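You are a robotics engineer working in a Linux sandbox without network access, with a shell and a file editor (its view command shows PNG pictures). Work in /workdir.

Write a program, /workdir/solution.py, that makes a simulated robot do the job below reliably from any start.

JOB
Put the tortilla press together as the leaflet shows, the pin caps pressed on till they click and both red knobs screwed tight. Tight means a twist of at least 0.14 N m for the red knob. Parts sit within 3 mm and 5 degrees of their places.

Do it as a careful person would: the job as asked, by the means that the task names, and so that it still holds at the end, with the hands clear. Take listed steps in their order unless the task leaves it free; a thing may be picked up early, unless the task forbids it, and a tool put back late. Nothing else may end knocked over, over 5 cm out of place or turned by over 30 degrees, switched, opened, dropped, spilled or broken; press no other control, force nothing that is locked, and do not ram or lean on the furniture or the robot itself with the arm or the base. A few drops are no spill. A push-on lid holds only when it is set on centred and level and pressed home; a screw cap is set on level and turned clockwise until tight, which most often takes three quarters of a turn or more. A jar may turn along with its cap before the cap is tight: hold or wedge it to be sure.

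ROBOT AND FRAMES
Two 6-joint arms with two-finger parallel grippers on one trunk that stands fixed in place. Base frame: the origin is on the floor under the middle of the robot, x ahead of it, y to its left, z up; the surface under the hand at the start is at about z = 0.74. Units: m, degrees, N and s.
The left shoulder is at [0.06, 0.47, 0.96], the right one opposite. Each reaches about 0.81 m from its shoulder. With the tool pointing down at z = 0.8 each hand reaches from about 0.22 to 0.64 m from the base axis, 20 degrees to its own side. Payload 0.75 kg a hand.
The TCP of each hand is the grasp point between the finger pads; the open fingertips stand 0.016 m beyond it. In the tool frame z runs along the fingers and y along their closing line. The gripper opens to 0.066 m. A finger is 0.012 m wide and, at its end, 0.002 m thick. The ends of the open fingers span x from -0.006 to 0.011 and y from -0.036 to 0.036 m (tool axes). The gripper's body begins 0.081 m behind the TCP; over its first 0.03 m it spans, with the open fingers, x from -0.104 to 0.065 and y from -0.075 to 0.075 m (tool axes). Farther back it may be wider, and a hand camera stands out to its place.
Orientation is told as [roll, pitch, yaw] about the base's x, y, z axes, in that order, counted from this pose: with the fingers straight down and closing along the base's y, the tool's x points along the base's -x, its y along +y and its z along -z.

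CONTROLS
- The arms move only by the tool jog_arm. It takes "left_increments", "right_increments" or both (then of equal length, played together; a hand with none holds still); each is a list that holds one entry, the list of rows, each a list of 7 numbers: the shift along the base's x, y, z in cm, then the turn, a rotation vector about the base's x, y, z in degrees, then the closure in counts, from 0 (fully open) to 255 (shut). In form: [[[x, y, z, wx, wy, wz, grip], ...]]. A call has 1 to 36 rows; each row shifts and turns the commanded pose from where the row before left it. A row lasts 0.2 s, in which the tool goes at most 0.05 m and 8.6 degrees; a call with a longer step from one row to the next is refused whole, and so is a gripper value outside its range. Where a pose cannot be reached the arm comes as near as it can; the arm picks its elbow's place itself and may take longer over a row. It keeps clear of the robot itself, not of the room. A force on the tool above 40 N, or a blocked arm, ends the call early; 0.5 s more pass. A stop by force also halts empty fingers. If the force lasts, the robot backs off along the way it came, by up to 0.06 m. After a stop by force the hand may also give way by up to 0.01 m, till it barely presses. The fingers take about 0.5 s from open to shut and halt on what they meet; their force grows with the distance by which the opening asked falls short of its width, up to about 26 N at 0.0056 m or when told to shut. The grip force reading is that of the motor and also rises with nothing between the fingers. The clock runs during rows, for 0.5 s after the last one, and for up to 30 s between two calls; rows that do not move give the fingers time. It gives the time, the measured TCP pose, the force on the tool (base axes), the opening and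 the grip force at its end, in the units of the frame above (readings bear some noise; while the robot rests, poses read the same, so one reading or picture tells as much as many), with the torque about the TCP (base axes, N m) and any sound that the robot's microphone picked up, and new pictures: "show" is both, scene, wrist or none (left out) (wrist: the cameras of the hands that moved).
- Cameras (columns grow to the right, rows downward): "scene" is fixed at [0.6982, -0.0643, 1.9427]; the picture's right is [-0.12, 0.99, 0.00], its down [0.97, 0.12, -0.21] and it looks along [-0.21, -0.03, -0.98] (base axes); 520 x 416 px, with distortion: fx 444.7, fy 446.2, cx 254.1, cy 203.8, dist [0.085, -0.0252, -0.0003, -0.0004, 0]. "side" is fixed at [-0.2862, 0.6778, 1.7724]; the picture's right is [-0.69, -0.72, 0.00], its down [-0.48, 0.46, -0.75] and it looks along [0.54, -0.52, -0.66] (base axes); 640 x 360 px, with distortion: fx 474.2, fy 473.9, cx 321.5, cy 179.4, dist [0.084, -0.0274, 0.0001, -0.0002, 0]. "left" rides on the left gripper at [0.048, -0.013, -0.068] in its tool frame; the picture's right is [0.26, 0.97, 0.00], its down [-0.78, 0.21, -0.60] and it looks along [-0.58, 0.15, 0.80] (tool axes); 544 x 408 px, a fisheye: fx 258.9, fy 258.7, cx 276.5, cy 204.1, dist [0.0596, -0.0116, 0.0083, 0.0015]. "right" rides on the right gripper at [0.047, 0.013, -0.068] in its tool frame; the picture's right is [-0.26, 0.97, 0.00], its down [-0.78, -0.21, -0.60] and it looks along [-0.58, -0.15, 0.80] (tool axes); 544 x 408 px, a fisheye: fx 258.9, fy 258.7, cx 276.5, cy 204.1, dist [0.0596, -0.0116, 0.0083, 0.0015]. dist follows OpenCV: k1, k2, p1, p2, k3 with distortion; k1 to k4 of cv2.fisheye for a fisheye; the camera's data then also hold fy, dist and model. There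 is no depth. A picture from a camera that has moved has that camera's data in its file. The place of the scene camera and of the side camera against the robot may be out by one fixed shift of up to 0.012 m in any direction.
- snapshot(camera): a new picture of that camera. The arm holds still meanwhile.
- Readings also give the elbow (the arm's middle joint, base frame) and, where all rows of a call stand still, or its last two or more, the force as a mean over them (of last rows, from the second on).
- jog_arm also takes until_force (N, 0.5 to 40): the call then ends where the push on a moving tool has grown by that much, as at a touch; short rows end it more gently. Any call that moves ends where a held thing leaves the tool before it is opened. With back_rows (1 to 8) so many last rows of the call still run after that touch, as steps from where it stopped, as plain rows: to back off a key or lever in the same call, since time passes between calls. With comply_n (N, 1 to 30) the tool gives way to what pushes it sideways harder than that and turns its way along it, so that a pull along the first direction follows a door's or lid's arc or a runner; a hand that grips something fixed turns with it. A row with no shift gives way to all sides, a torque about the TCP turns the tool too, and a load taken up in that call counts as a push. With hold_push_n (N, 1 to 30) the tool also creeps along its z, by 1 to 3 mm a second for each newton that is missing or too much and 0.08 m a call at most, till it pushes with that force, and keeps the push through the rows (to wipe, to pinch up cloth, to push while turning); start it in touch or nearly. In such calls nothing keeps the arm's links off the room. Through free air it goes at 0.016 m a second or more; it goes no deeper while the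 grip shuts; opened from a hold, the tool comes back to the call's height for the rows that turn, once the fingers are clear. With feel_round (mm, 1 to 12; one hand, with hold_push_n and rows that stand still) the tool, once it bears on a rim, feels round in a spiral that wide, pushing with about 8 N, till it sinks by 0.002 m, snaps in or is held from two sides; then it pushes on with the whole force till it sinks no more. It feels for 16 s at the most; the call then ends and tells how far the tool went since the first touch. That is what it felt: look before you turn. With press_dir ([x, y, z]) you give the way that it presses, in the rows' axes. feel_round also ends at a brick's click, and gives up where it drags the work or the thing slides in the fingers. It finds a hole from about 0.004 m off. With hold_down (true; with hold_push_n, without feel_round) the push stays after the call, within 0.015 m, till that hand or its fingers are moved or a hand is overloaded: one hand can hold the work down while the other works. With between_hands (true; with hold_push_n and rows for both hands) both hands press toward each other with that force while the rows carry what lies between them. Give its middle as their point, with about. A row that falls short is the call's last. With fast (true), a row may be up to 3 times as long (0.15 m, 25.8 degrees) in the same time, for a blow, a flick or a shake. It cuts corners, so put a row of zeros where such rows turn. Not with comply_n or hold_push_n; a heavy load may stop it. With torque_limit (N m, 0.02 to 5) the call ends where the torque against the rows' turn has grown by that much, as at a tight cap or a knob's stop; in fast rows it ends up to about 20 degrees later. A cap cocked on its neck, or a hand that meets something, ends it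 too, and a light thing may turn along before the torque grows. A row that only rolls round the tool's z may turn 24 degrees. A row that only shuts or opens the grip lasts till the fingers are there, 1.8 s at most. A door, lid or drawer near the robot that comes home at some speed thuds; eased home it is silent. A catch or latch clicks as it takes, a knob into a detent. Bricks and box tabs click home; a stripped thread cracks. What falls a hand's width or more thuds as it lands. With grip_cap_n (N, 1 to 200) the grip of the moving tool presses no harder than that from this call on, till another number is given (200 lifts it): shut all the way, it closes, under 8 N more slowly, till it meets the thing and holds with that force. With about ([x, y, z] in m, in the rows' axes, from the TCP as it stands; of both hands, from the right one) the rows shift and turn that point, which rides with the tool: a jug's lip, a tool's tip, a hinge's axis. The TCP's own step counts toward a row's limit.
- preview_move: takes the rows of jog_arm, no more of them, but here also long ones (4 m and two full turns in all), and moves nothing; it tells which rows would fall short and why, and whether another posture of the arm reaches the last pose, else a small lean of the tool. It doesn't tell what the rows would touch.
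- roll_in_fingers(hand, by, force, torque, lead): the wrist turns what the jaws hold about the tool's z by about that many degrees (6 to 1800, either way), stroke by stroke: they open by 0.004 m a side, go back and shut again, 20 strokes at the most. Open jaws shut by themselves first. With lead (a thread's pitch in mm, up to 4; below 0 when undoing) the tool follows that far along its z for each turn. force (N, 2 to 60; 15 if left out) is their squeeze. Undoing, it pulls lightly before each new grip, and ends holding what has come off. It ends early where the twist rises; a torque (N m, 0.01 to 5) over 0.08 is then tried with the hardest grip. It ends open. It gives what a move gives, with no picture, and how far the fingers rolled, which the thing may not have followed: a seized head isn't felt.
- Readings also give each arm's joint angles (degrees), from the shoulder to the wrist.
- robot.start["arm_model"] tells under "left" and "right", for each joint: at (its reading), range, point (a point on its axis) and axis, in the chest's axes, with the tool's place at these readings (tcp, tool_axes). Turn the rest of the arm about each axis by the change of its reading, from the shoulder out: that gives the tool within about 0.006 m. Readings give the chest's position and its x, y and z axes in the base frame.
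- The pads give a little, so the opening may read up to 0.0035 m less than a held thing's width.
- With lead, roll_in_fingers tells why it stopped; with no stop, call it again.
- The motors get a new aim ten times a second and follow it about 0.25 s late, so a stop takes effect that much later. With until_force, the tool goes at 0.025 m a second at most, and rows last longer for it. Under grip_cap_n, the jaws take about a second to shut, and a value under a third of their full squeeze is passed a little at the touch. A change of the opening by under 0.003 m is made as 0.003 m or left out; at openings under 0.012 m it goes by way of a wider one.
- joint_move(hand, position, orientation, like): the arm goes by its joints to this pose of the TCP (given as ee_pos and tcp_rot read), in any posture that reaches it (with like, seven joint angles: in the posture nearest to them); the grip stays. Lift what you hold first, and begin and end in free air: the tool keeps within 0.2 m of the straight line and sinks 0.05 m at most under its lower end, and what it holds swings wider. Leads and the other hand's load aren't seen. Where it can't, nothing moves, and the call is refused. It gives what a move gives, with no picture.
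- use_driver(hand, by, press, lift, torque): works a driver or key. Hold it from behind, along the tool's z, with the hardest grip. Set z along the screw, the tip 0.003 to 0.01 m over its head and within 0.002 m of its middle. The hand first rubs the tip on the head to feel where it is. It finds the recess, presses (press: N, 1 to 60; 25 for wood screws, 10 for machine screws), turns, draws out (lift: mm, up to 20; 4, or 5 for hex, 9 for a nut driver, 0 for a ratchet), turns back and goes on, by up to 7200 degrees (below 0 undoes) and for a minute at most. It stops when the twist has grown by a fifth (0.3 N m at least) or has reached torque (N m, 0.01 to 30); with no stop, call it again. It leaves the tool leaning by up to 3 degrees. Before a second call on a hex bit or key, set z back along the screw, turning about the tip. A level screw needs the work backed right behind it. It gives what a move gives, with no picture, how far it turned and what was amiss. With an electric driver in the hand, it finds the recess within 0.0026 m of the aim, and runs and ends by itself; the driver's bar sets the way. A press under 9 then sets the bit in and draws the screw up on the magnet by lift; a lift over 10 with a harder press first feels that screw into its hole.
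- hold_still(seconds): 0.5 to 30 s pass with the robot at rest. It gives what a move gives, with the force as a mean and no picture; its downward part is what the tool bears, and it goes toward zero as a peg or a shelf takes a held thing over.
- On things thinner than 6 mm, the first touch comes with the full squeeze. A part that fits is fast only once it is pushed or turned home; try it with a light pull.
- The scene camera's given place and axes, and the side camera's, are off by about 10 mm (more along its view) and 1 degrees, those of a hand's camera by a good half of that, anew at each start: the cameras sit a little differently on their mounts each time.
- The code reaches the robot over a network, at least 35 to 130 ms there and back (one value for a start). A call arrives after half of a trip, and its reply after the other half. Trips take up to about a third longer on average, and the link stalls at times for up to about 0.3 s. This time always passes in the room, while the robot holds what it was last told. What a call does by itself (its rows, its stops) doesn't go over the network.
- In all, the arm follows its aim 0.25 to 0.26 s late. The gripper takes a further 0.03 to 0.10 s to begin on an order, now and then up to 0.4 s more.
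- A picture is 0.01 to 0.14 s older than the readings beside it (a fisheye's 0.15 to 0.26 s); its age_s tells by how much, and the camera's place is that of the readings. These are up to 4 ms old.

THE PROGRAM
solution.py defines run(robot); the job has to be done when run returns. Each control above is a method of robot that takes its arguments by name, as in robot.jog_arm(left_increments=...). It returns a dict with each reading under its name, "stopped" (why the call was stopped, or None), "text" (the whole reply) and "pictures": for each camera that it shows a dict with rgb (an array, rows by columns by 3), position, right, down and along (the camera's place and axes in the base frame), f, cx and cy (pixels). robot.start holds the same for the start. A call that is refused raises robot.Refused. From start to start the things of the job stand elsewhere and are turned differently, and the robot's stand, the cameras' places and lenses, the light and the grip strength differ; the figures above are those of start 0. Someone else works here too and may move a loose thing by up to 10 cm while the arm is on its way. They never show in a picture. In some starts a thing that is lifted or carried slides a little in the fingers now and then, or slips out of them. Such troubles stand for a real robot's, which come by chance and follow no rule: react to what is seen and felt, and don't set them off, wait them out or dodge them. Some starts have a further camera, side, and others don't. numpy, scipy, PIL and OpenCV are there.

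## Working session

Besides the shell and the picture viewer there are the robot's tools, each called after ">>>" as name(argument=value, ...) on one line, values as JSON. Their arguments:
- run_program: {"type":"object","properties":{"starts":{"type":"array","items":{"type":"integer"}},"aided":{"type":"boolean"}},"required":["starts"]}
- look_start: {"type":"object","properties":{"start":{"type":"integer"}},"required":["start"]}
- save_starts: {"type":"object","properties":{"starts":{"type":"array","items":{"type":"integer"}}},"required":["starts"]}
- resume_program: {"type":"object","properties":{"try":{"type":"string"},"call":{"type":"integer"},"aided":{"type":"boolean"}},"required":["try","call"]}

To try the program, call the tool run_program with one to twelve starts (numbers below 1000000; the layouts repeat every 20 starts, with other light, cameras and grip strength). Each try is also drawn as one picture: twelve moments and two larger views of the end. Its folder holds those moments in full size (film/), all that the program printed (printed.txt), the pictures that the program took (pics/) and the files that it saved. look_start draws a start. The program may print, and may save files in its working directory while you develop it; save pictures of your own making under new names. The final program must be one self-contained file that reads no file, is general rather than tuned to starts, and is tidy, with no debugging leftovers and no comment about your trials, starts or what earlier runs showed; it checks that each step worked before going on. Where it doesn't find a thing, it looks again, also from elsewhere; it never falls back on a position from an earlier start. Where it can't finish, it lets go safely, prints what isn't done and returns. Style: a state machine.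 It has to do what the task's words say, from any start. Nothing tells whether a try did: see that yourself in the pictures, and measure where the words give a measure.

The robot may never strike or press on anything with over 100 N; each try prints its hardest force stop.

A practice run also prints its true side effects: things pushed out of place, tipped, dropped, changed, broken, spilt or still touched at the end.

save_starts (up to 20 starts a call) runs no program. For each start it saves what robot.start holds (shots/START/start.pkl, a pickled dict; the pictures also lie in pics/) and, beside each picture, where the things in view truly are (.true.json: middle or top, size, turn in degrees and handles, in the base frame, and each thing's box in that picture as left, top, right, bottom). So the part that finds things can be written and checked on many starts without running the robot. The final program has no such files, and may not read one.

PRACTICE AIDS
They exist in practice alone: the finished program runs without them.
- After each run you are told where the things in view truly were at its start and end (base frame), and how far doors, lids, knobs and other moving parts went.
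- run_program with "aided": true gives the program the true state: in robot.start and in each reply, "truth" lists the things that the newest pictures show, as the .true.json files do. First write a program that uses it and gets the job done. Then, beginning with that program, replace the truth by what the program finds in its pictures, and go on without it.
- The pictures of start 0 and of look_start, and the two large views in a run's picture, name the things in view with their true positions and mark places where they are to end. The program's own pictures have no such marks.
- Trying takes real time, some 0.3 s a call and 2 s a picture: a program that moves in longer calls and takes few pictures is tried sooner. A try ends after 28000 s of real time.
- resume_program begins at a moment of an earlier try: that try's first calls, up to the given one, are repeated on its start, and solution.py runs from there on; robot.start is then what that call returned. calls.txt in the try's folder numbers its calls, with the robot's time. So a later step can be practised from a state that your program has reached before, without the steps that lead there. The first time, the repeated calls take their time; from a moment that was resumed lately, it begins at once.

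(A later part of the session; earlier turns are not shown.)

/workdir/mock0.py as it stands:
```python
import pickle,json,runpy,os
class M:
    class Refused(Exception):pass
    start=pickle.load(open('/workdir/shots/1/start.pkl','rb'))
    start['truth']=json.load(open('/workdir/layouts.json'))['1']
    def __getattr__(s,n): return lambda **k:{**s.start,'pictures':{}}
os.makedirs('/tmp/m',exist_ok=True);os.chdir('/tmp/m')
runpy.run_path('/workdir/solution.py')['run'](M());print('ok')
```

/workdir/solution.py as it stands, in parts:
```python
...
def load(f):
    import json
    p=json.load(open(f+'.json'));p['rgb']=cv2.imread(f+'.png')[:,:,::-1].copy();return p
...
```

View /workdir/v/a.png

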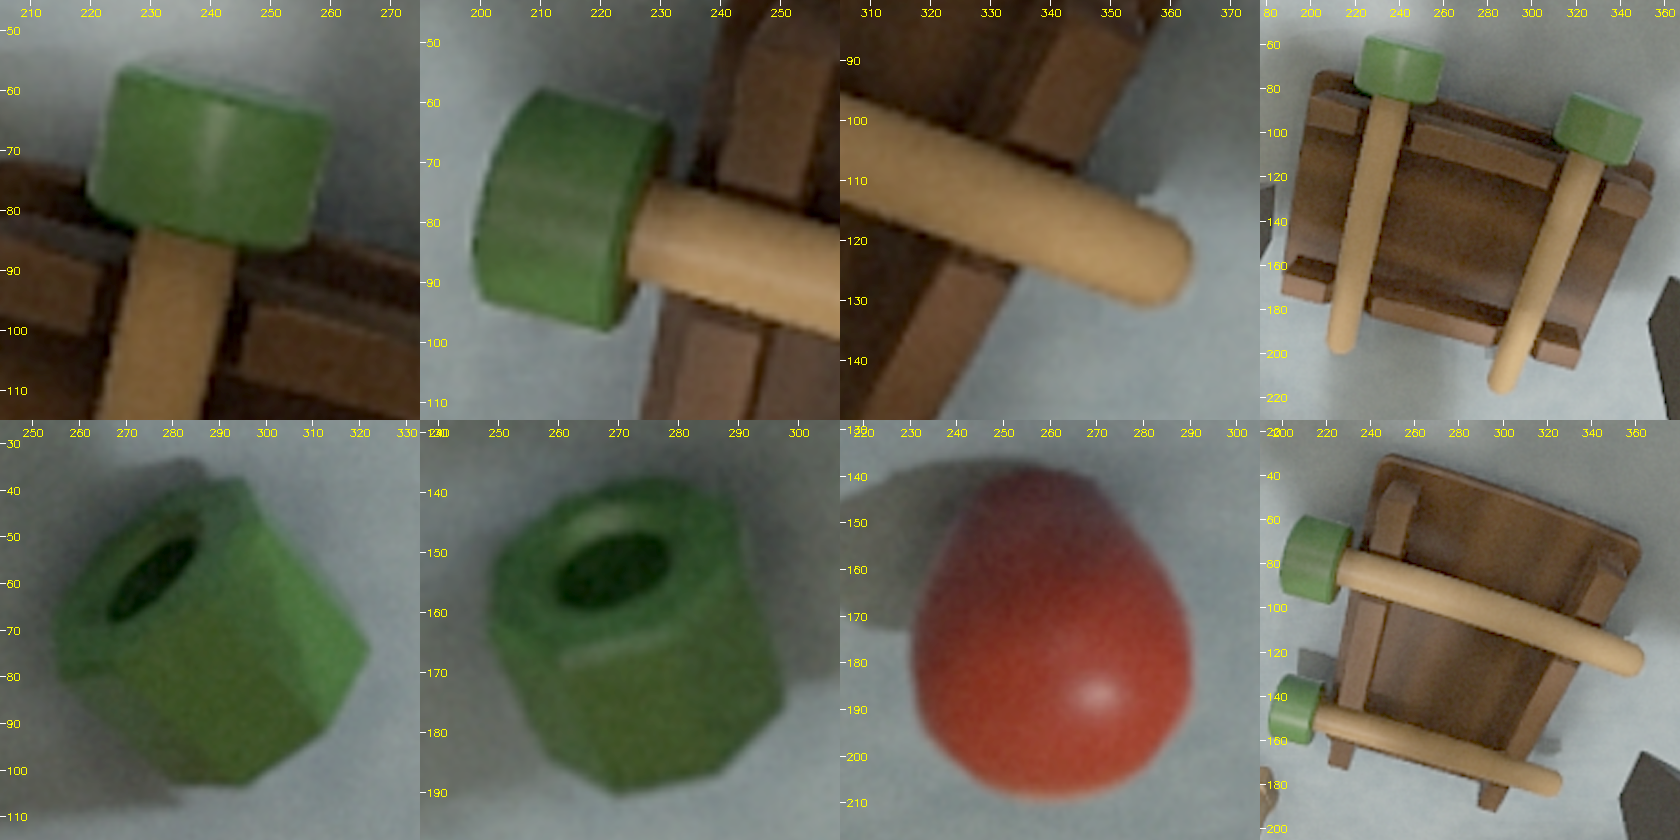

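```bash
cd /workdir
mkdir -p src; cat > src/a_geom.py <<'EOF'
import itertools
import math

import cv2
import numpy as np
from scipy.spatial import ConvexHull
from scipy.spatial.transform import Rotation

# ---------------------------------------------------------------- geometry

TABLE = 0.74
X, Y, Z = np.eye(3)
TOOL_DOWN = np.diag([-1.0, 1.0, -1.0])
norm = np.linalg.norm


def unit(v):
    return v / (norm(v, axis=-1, keepdims=True) + 1e-12)


def rot(vec):
    """Rotation matrix of a rotation vector in radians."""
    return cv2.Rodrigues(np.asarray(vec, float))[0]


def turn(axis, degrees):
    return rot(axis * math.radians(degrees))


def rotvec(R):
    return Rotation.from_matrix(R).as_rotvec()


def frame(p=(0, 0, 0), R=None):
    T = np.eye(4)
    T[:3, 3] = p
    if R is not None:
        T[:3, :3] = R
    return T


def flat(x, y, yaw, z=TABLE):
    return frame((x, y, z), turn(Z, yaw))


def inv(T):
    return frame(-T[:3, :3].T @ T[:3, 3], T[:3, :3].T)


def apply(T, points):
    return np.asarray(points, float) @ T[:3, :3].T + T[:3, 3]


def shifted(T, d):
    return frame(T[:3, 3] + d, T[:3, :3])


def nudged(T, twist):
    """T shifted by twist[:3] and turned about its own origin by twist[3:]."""
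    return frame(T[:3, 3] + twist[:3], rot(twist[3:]) @ T[:3, :3])


def twist_to(A, B):
    return np.r_[B[:3, 3] - A[:3, 3], rotvec(B[:3, :3] @ A[:3, :3].T)]


def angle(A, B):
    return math.degrees(norm(twist_to(A, B)[3:]))


def heading(v):
    return math.degrees(math.atan2(v[1], v[0]))


def wrap(degrees, period=360.0):
    return (degrees + period / 2) % period - period / 2


def tool_axes(yaw, lean=0.0, side_lean=0.0):
    """Fingers down, then leaning toward the heading `yaw` and to the left of it."""
    return turn(Z, yaw) @ turn(X, side_lean) @ turn(Y, -lean) @ TOOL_DOWN


class Chain:
    """Kinematics of one arm: waist, shoulder, elbow and a spherical wrist. Angles in radians."""

    def __init__(self, model, chest):
        used = [0, 1, 3, 4, 5, 6]
        points = np.array(model["point"])[used] + chest
        mirror = np.sign(model["axis"][0][2])
        self.signs = np.array([mirror, 1, 1, mirror, 1, mirror])
        self.limits = np.radians(np.array(model["range"])[used])
        self.shoulder = points[1]
        upper = points[2] - points[1]
        self.upper = norm(upper)
        self.bend = math.acos(upper[2] / self.upper) - abs(math.radians(model["at"][1]))
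        reach = upper[:2] @ unit(points[4, :2] - points[1, :2])
        self.bend = math.atan2(reach, upper[2]) - math.radians(model["at"][1])
        self.fore = norm(points[4] - points[2])
        self.hand = norm(np.array(model["tcp"]) + chest - points[4])

    def read(self, angles):
        return np.radians(np.array(angles)[[0, 1, 3, 4, 5, 6]]) * self.signs

    def joints(self, q):
        """Tool pose, and a point and the axis of each joint."""
        R1 = rot(Z * q[0])
        elbow = self.shoulder + R1 @ rot(Y * (q[1] + self.bend))[:, 2] * self.upper
        R3 = R1 @ rot(Y * (q[1] + q[2]))
        wrist = elbow + R3[:, 2] * self.fore
        R4 = R3 @ rot(Z * q[3])
        R = R4 @ rot(Y * q[4]) @ rot(Z * q[5])
        points = np.array([self.shoulder, self.shoulder, elbow, wrist, wrist, wrist])
        axes = np.array([Z, R1[:, 1], R1[:, 1], R3[:, 2], R4[:, 1], R[:, 2]])
        return frame(wrist + R[:, 2] * self.hand, R), points, axes

    def pose(self, q):
        return self.joints(q)[0]

    def jacobian(self, q, point=None):
        T, points, axes = self.joints(q)
        at = T[:3, 3] if point is None else point
        return np.vstack([np.cross(axes, at - points).T, axes.T])

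    def solve(self, T):
        """Joint angles with the elbow up and the wrist bent down; None if out of reach."""
        w = T[:3, 3] - T[:3, 2] * self.hand - self.shoulder
        reach, dist = math.hypot(w[0], w[1]), norm(w)
        cos = (dist ** 2 - self.upper ** 2 - self.fore ** 2) / (2 * self.upper * self.fore)
        if abs(cos) >= 1:
            return None
        knee = math.acos(cos)
        rise = math.atan2(self.fore * math.sin(knee), self.upper + self.fore * cos)
        q1, q2, q3 = math.atan2(w[1], w[0]), math.atan2(reach, w[2]) - rise - self.bend, knee + self.bend
        W = (rot(Z * q1) @ rot(Y * (q2 + q3))).T @ T[:3, :3]
        return np.array([q1, q2, q3, math.atan2(W[1, 2], W[0, 2]), math.acos(np.clip(W[2, 2], -1, 1)),
                         math.atan2(W[2, 1], -W[2, 0])])


EOF
sed -i '/self.bend = math.acos/d' src/a_geom.py
cat > src/dev_log.py <<'EOF'
import pickle,time,os
np.set_printoptions(precision=2,suppress=True,linewidth=200)
class Logged:
    def __init__(s,robot):
        s.note=None;s.n=0;s._r=robot;s.start=robot.start;s.Refused=robot.Refused;s.f=open('log.pkl','wb');s._put('start',{},robot.start)
    def _put(s,name,k,d):
        e=dict(d);e['pictures']={c:{**p,'rgb':cv2.imencode('.png',p['rgb'][:,:,::-1])[1]} for c,p in (d.get('pictures') or {}).items()}
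        e.pop('arm_model',None) if name!='start' else None
        pickle.dump((name,k,e,s.note,time.time()),s.f);s.f.flush();s.last=d
    def __getattr__(s,name):
        def f(**k):
            d=getattr(s._r,name)(**k);s.n+=1;s._put(name,k,d);return d
        return f
EOF
cat > e4.py <<'EOF'
def readT(d,s): return frame(d[s+'_ee_pos'],Rotation.from_euler('xyz',d[s+'_tcp_rot'],degrees=True).as_matrix()@TOOL_DOWN)
class A:
    def __init__(s,r,side):
        s.r=r;s.side=side;s.c=Chain(r.start['arm_model'][side],np.array(r.start['chest position']));s.q=s.c.read(r.start[side+'_joint angles']);s.g=0
    def path(s,qs,tag=None,**k):
        rows=[]
        for q in qs:
            t=twist_to(s.c.pose(s.q),s.c.pose(q));s.q=np.array(q);rows.append([float(v) for v in np.r_[t[:3]*100,np.degrees(t[3:]),s.g]])
        s.r.note=(s.side,s.q.copy(),tag);return s.r.jog_arm(**{s.side+'_increments':[rows]},**k)
    def go(s,p,R,**k):
        q=s.c.solve(frame(p,R));t=twist_to(s.c.pose(s.q),frame(p,R));n=int(max(2,norm(t[:3])/0.03,np.degrees(np.abs(q-s.q).max())/4.5))+1
        return s.path([s.q+(q-s.q)*(i+1)/n for i in range(n)],**k)
def run(robot):
    r=Logged(robot);L=A(r,'left');R=A(r,'right');rng=np.random.default_rng(0)
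    if r.start['right_ee_pos'][2]>1.0:
        # gripper pictures
        R.go([0.38,-0.1,0.95],tool_axes(0))
        L.go([0.38,0.2,1.0],tool_axes(-90,45),show='wrist')
        R.go([0.38,-0.1,0.95],tool_axes(90),show='scene');r.snapshot(camera='left')
        R.go([0.38,-0.1,0.95],tool_axes(-90));r.snapshot(camera='left')
        R.go([0.38,-0.1,0.95],tool_axes(0));R.g=170;R.go([0.38,-0.1,0.95],tool_axes(0));r.snapshot(camera='left')
        for a,sg in((L,1),(R,-1)):
            for g in(0,60,120,170,255):
                a.g=g;a.go([0.3,0.42*sg if sg>0 else -0.15,0.9],tool_axes(60 if sg>0 else 0,-25));r.hold_still(seconds=0.5);r.snapshot(camera=a.side)
        R.go([0.3,-0.35,1.0],tool_axes(0));L.go([0.25,0.1,0.9],tool_axes(-40,0))
        L.go([0.25,0.1,0.775],tool_axes(-40,0))
        for i in list(range(1,12))+list(range(10,-1,-1)): L.go([0.25,0.1,0.775-0.005*i],tool_axes(-40,0),tag='press')
        L.go([0.25,0.1,0.9],tool_axes(-40,0))
        return
    R.go([0.3,-0.35,1.0],tool_axes(0));L.go([0.47,0.08,0.93],tool_axes(-90,35));q0=L.q.copy();u=np.radians(np.ones(6))
    for size,n in((2,1),(2,4),(2,10)):
        for i in range(8):
            q=q0+u*rng.uniform(-0.3,0.3,6);L.path([q+u*size*0.5,q+u*size],tag='back');L.path([q+u*size*(1-(k+1)/n) for k in range(n)],tag=f'ramp{n}')
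    for i in range(16): L.path([L.q-u*0.05],tag='small')
    for i in range(8):
        q=q0+u*rng.uniform(-0.5,0.5,6);b=np.radians([0.15,0.75,0.55,0.3,0.4,0.2])
        L.path([q+b*a for a in(2.0,-1.7,1.45,-1.25,1.1,-1.0,0)],tag='dither')
EOF
cat src/a_geom.py src/dev_log.py e4.py > solution.py; python3 mock0.py; python3 - <<'EOF'
import pickle
exec(open('/workdir/solution.py').read())
for i in(0,1,5):
  s=pickle.load(open(f'/workdir/shots/{i}/start.pkl','rb'))
  for side in('left','right'):
    c=Chain(s['arm_model'][side],np.array(s['chest position']));q=c.read(s[side+'_joint angles'])
    print(c.shoulder,c.upper,np.degrees(c.bend),c.fore,c.hand,twist_to(c.pose(q),readT(s,side))*([1000]*3+[57.3]*3),np.degrees(c.solve(c.pose(q))-q), s['right_ee_pos'][2])
EOF
```

```text
ok
[0.06 0.47 0.96] 0.3058553089289116 11.218356556913072 0.300019032729592 0.19973887954026376 [ 0.51  0.51 -0.52  0.03  0.02  0.1 ] [ 0.  0.  0.  0. -0.  0.] 0.9917
[ 0.06 -0.47  0.96] 0.3058292987926433 11.233974521969138 0.29997308212571333 0.1998163406731291 [ 0.18  0.25  0.45 -0.03 -0.12  0.02] [ 0.  0.  0. -0. -0.  0.] 0.9917
[0.06 0.47 0.96] 0.3058228735722689 11.22655853882595 0.29997389886455117 0.19972826540076893 [-0.21 -0.66 -0.14  0.   -0.   -0.  ] [ 0. -0.  0.  0.  0.  0.] 1.0315
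[ 0.06 -0.47  0.96] 0.3058657548664119 11.226614416070921 0.2999696984696954 0.19972428495303218 [ 0.69 -0.05  0.25  0.05 -0.16 -0.1 ] [-0. -0.  0. -0. -0. -0.] 1.0315
[0.06 0.47 0.96] 0.30585517814809016 11.226724451121695 0.3000117664359183 0.19973797836165258 [ 0.07  0.16  0.6  -0.02 -0.14  0.09] [ 0. -0.  0. -0. -0.  0.] 1.0817
[ 0.06 -0.47  0.96] 0.30585805531324495 11.22231772944874 0.30000549994958425 0.19972265770312592 [-0.15  0.28 -0.15  0.04  0.03  0.01] [-0.  0. -0.  0.  0. -0.] 1.0817
```

>>> run_program(starts=[0,1])

```text
start 0: the program ran to its end; ended at 101 s after 74 calls; force stops 0; side effects: none; picture: runs/007_start0/film.png
truly, at the start (base frame, m): press base middle [0.546, -0.049, 0.756], turned -67.0 degrees; short upright middle [0.366, 0.066, 0.781], turned -24.0 degrees; tall upright middle [0.503, 0.187, 0.795], turned 39.0 degrees; short upright middle [0.493, -0.304, 0.781], turned 132.0 degrees; tall upright middle [0.428, 0.173, 0.795], turned 144.0 degrees; pressing plate middle [0.685, -0.444, 0.763], turned -151.0 degrees; press lever middle [0.683, 0.312, 0.759], turned -115.0 degrees; hinge pin middle [0.516, 0.331, 0.761], turned -67.0 degrees; hinge pin middle [0.538, 0.28, 0.761], turned -67.0 degrees; red knob middle [0.467, -0.5, 0.758], turned 153.0 degrees; red knob middle [0.303, 0.233, 0.758], turned 66.0 degrees; pin cap middle [0.455, -0.38, 0.751], turned -124.0 degrees; pin cap middle [0.413, -0.471, 0.751], turned -64.0 degrees; pin rest middle [0.529, 0.307, 0.751], turned -67.0 degrees
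truly, at the end (base frame, m): press base middle [0.546, -0.049, 0.756], turned -67.0 degrees; short upright middle [0.366, 0.066, 0.781], turned -24.0 degrees; tall upright middle [0.503, 0.187, 0.795], turned 39.0 degrees; short upright middle [0.493, -0.304, 0.781], turned 132.0 degrees; tall upright middle [0.428, 0.173, 0.795], turned 144.0 degrees; pressing plate middle [0.685, -0.444, 0.763], turned -151.0 degrees; press lever middle [0.683, 0.312, 0.759], turned -115.0 degrees; hinge pin middle [0.516, 0.331, 0.761], turned -67.0 degrees; hinge pin middle [0.538, 0.28, 0.761], turned -67.0 degrees; red knob middle [0.467, -0.5, 0.758], turned 153.0 degrees; red knob middle [0.303, 0.233, 0.758], turned 66.0 degrees; pin cap middle [0.455, -0.38, 0.751], turned -124.0 degrees; pin cap middle [0.413, -0.471, 0.751], turned -64.0 degrees; pin rest middle [0.529, 0.307, 0.751], turned -67.0 degrees; leaflet middle [0.821, -0.082, 0.873], turned -88.0 degrees

start 1: the program crashed; ended at 14 s after 5 calls; force stops 0; side effects: none; picture: runs/007_start1/film.png
truly, at the start (base frame, m): press base middle [0.409, -0.05, 0.756], turned 161.0 degrees; short upright middle [0.337, -0.466, 0.781], turned -8.0 degrees; tall upright middle [0.74, 0.231, 0.795], turned -20.0 degrees; short upright middle [0.612, -0.059, 0.781], turned -88.0 degrees; tall upright middle [0.685, 0.313, 0.795], turned -166.0 degrees; pressing plate middle [0.648, -0.443, 0.763], turned -98.0 degrees; press lever middle [0.619, 0.235, 0.759], turned -90.0 degrees; hinge pin middle [0.432, 0.328, 0.761], turned -68.0 degrees; hinge pin middle [0.453, 0.276, 0.761], turned -68.0 degrees; red knob middle [0.437, -0.257, 0.758], turned 159.0 degrees; red knob middle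 [0.559, 0.139, 0.758], turned -27.0 degrees; pin cap middle [0.3, -0.387, 0.751], turned -100.0 degrees; pin cap middle [0.473, -0.473, 0.751], turned -88.0 degrees; pin rest middle [0.444, 0.303, 0.751], turned -68.0 degrees
truly, at the end (base frame, m): press base middle [0.409, -0.05, 0.756], turned 161.0 degrees; short upright middle [0.337, -0.466, 0.781], turned -8.0 degrees; tall upright middle [0.74, 0.231, 0.795], turned -20.0 degrees; short upright middle [0.612, -0.059, 0.781], turned -88.0 degrees; tall upright middle [0.685, 0.313, 0.795], turned -166.0 degrees; pressing plate middle [0.648, -0.443, 0.763], turned -98.0 degrees; press lever middle [0.619, 0.235, 0.759], turned -90.0 degrees; hinge pin middle [0.432, 0.328, 0.761], turned -68.0 degrees; hinge pin middle [0.453, 0.276, 0.761], turned -68.0 degrees; red knob middle [0.437, -0.257, 0.758], turned 159.0 degrees; red knob middle [0.559, 0.139, 0.758], turned -27.0 degrees; pin cap middle [0.3, -0.387, 0.751], turned -100.0 degrees; pin cap middle [0.473, -0.473, 0.751], turned -88.0 degrees; pin rest middle [0.444, 0.303, 0.751], turned -68.0 degrees; leaflet middle [0.782, -0.028, 0.873], turned -91.0 degrees
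Traceback (most recent call last):
  File "solution.py", line 171, in run
    R.go([0.38,-0.1,0.95],tool_axes(-90));r.snapshot(camera='left')
    ~~~~^^^^^^^^^^^^^^^^^^^^^^^^^^^^^^^^^
  File "solution.py", line 163, in go
    return s.path([s.q+(q-s.q)*(i+1)/n for i in range(n)],**k)
           ~~~~~~^^^^^^^^^^^^^^^^^^^^^^^^^^^^^^^^^^^^^^^^^^^^^
  File "solution.py", line 160, in path
    s.r.note=(s.side,s.q.copy(),tag);return s.r.jog_arm(**{s.side+'_increments':[rows]},**k)
                                            ~~~~~~~~~~~^^^^^^^^^^^^^^^^^^^^^^^^^^^^^^^^^^^^^
  File "solution.py", line 150, in f
    d=getattr(s._r,name)(**k);s.n+=1;s._put(name,k,d);return d
Refused: the rows must be a list of 1 to 36 entries
```

```bash
cd /workdir; ls; ls src runs; wc -l src/* *.py
```

```text
crop.py
e1.py
e2.py
e3.py
e4.py
ex_base.py
ex_log.py
kin.py
layouts.json
mock0.py
mont.py
pics
runs
shots
solution.py
src
start0
t1.py
t2.py
t3.py
t4.py
t5.py
t6.py
t7.py
v
vis0.py
runs:
002_start1
003_start0
004_start20
006_start1
006_start18
006_start9
007_start0
007_start1

src:
a_geom.py
dev_log.py
  138 src/a_geom.py
   13 src/dev_log.py
   17 crop.py
   18 e1.py
   35 e2.py
   31 e3.py
   37 e4.py
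   23 ex_base.py
   10 ex_log.py
   71 kin.py
    8 mock0.py
   12 mont.py
  188 solution.py
   20 t1.py
   11 t2.py
   10 t3.py
   32 t4.py
   18 t5.py
   33 t6.py
   17 t7.py
  115 vis0.py
  857 total
```

```bash
cd /workdir; cat src/a_geom.py src/dev_log.py; cat e4.py
```

```text
import itertools
import math

import cv2
import numpy as np
from scipy.spatial import ConvexHull
from scipy.spatial.transform import Rotation

# ---------------------------------------------------------------- geometry

TABLE = 0.74
X, Y, Z = np.eye(3)
TOOL_DOWN = np.diag([-1.0, 1.0, -1.0])
norm = np.linalg.norm


def unit(v):
    return v / (norm(v, axis=-1, keepdims=True) + 1e-12)


def rot(vec):
    """Rotation matrix of a rotation vector in radians."""
    return cv2.Rodrigues(np.asarray(vec, float))[0]


def turn(axis, degrees):
    return rot(axis * math.radians(degrees))


def rotvec(R):
    return Rotation.from_matrix(R).as_rotvec()


def frame(p=(0, 0, 0), R=None):
    T = np.eye(4)
    T[:3, 3] = p
    if R is not None:
        T[:3, :3] = R
    return T


def flat(x, y, yaw, z=TABLE):
    return frame((x, y, z), turn(Z, yaw))


def inv(T):
    return frame(-T[:3, :3].T @ T[:3, 3], T[:3, :3].T)


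def apply(T, points):
    return np.asarray(points, float) @ T[:3, :3].T + T[:3, 3]


def shifted(T, d):
    return frame(T[:3, 3] + d, T[:3, :3])


def nudged(T, twist):
    """T shifted by twist[:3] and turned about its own origin by twist[3:]."""
    return frame(T[:3, 3] + twist[:3], rot(twist[3:]) @ T[:3, :3])


def twist_to(A, B):
    return np.r_[B[:3, 3] - A[:3, 3], rotvec(B[:3, :3] @ A[:3, :3].T)]


def angle(A, B):
    return math.degrees(norm(twist_to(A, B)[3:]))


def heading(v):
    return math.degrees(math.atan2(v[1], v[0]))


def wrap(degrees, period=360.0):
    return (degrees + period / 2) % period - period / 2


def tool_axes(yaw, lean=0.0, side_lean=0.0):
    """Fingers down, then leaning toward the heading `yaw` and to the left of it."""
    return turn(Z, yaw) @ turn(X, side_lean) @ turn(Y, -lean) @ TOOL_DOWN


class Chain:
    """Kinematics of one arm: waist, shoulder, elbow and a spherical wrist. Angles in radians."""

    def __init__(self, model, chest):
        used = [0, 1, 3, 4, 5, 6]
        points = np.array(model["point"])[used] + chest
        mirror = np.sign(model["axis"][0][2])
        self.signs = np.array([mirror, 1, 1, mirror, 1, mirror])
        self.limits = np.radians(np.array(model["range"])[used])
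        self.shoulder = points[1]
        upper = points[2] - points[1]
        self.upper = norm(upper)
        reach = upper[:2] @ unit(points[4, :2] - points[1, :2])
        self.bend = math.atan2(reach, upper[2]) - math.radians(model["at"][1])
        self.fore = norm(points[4] - points[2])
        self.hand = norm(np.array(model["tcp"]) + chest - points[4])

    def read(self, angles):
        return np.radians(np.array(angles)[[0, 1, 3, 4, 5, 6]]) * self.signs

    def joints(self, q):
        """Tool pose, and a point and the axis of each joint."""
        R1 = rot(Z * q[0])
        elbow = self.shoulder + R1 @ rot(Y * (q[1] + self.bend))[:, 2] * self.upper
        R3 = R1 @ rot(Y * (q[1] + q[2]))
        wrist = elbow + R3[:, 2] * self.fore
        R4 = R3 @ rot(Z * q[3])
        R = R4 @ rot(Y * q[4]) @ rot(Z * q[5])
        points = np.array([self.shoulder, self.shoulder, elbow, wrist, wrist, wrist])
        axes = np.array([Z, R1[:, 1], R1[:, 1], R3[:, 2], R4[:, 1], R[:, 2]])
        return frame(wrist + R[:, 2] * self.hand, R), points, axes

    def pose(self, q):
        return self.joints(q)[0]

    def jacobian(self, q, point=None):
        T, points, axes = self.joints(q)
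        at = T[:3, 3] if point is None else point
        return np.vstack([np.cross(axes, at - points).T, axes.T])

    def solve(self, T):
        """Joint angles with the elbow up and the wrist bent down; None if out of reach."""
        w = T[:3, 3] - T[:3, 2] * self.hand - self.shoulder
        reach, dist = math.hypot(w[0], w[1]), norm(w)
        cos = (dist ** 2 - self.upper ** 2 - self.fore ** 2) / (2 * self.upper * self.fore)
        if abs(cos) >= 1:
            return None
        knee = math.acos(cos)
        rise = math.atan2(self.fore * math.sin(knee), self.upper + self.fore * cos)
        q1, q2, q3 = math.atan2(w[1], w[0]), math.atan2(reach, w[2]) - rise - self.bend, knee + self.bend
        W = (rot(Z * q1) @ rot(Y * (q2 + q3))).T @ T[:3, :3]
        return np.array([q1, q2, q3, math.atan2(W[1, 2], W[0, 2]), math.acos(np.clip(W[2, 2], -1, 1)),
                         math.atan2(W[2, 1], -W[2, 0])])


import pickle,time,os
np.set_printoptions(precision=2,suppress=True,linewidth=200)
class Logged:
    def __init__(s,robot):
        s.note=None;s.n=0;s._r=robot;s.start=robot.start;s.Refused=robot.Refused;s.f=open('log.pkl','wb');s._put('start',{},robot.start)
    def _put(s,name,k,d):
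        e=dict(d);e['pictures']={c:{**p,'rgb':cv2.imencode('.png',p['rgb'][:,:,::-1])[1]} for c,p in (d.get('pictures') or {}).items()}
        e.pop('arm_model',None) if name!='start' else None
        pickle.dump((name,k,e,s.note,time.time()),s.f);s.f.flush();s.last=d
    def __getattr__(s,name):
        def f(**k):
            d=getattr(s._r,name)(**k);s.n+=1;s._put(name,k,d);return d
        return f
def readT(d,s): return frame(d[s+'_ee_pos'],Rotation.from_euler('xyz',d[s+'_tcp_rot'],degrees=True).as_matrix()@TOOL_DOWN)
class A:
    def __init__(s,r,side):
        s.r=r;s.side=side;s.c=Chain(r.start['arm_model'][side],np.array(r.start['chest position']));s.q=s.c.read(r.start[side+'_joint angles']);s.g=0
    def path(s,qs,tag=None,**k):
        rows=[]
        for q in qs:
            t=twist_to(s.c.pose(s.q),s.c.pose(q));s.q=np.array(q);rows.append([float(v) for v in np.r_[t[:3]*100,np.degrees(t[3:]),s.g]])
        s.r.note=(s.side,s.q.copy(),tag);return s.r.jog_arm(**{s.side+'_increments':[rows]},**k)
    def go(s,p,R,**k):
        q=s.c.solve(frame(p,R));t=twist_to(s.c.pose(s.q),frame(p,R));n=int(max(2,norm(t[:3])/0.03,np.degrees(np.abs(q-s.q).max())/4.5))+1
        return s.path([s.q+(q-s.q)*(i+1)/n for i in range(n)],**k)
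def run(robot):
    r=Logged(robot);L=A(r,'left');R=A(r,'right');rng=np.random.default_rng(0)
    if r.start['right_ee_pos'][2]>1.0:
        # gripper pictures
        R.go([0.38,-0.1,0.95],tool_axes(0))
        L.go([0.38,0.2,1.0],tool_axes(-90,45),show='wrist')
        R.go([0.38,-0.1,0.95],tool_axes(90),show='scene');r.snapshot(camera='left')
        R.go([0.38,-0.1,0.95],tool_axes(-90));r.snapshot(camera='left')
        R.go([0.38,-0.1,0.95],tool_axes(0));R.g=170;R.go([0.38,-0.1,0.95],tool_axes(0));r.snapshot(camera='left')
        for a,sg in((L,1),(R,-1)):
            for g in(0,60,120,170,255):
                a.g=g;a.go([0.3,0.42*sg if sg>0 else -0.15,0.9],tool_axes(60 if sg>0 else 0,-25));r.hold_still(seconds=0.5);r.snapshot(camera=a.side)
        R.go([0.3,-0.35,1.0],tool_axes(0));L.go([0.25,0.1,0.9],tool_axes(-40,0))
        L.go([0.25,0.1,0.775],tool_axes(-40,0))
        for i in list(range(1,12))+list(range(10,-1,-1)): L.go([0.25,0.1,0.775-0.005*i],tool_axes(-40,0),tag='press')
        L.go([0.25,0.1,0.9],tool_axes(-40,0))
        return
    R.go([0.3,-0.35,1.0],tool_axes(0));L.go([0.47,0.08,0.93],tool_axes(-90,35));q0=L.q.copy();u=np.radians(np.ones(6))
    for size,n in((2,1),(2,4),(2,10)):
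        for i in range(8):
            q=q0+u*rng.uniform(-0.3,0.3,6);L.path([q+u*size*0.5,q+u*size],tag='back');L.path([q+u*size*(1-(k+1)/n) for k in range(n)],tag=f'ramp{n}')
    for i in range(16): L.path([L.q-u*0.05],tag='small')
    for i in range(8):
        q=q0+u*rng.uniform(-0.5,0.5,6);b=np.radians([0.15,0.75,0.55,0.3,0.4,0.2])
        L.path([q+b*a for a in(2.0,-1.7,1.45,-1.25,1.1,-1.0,0)],tag='dither')
```

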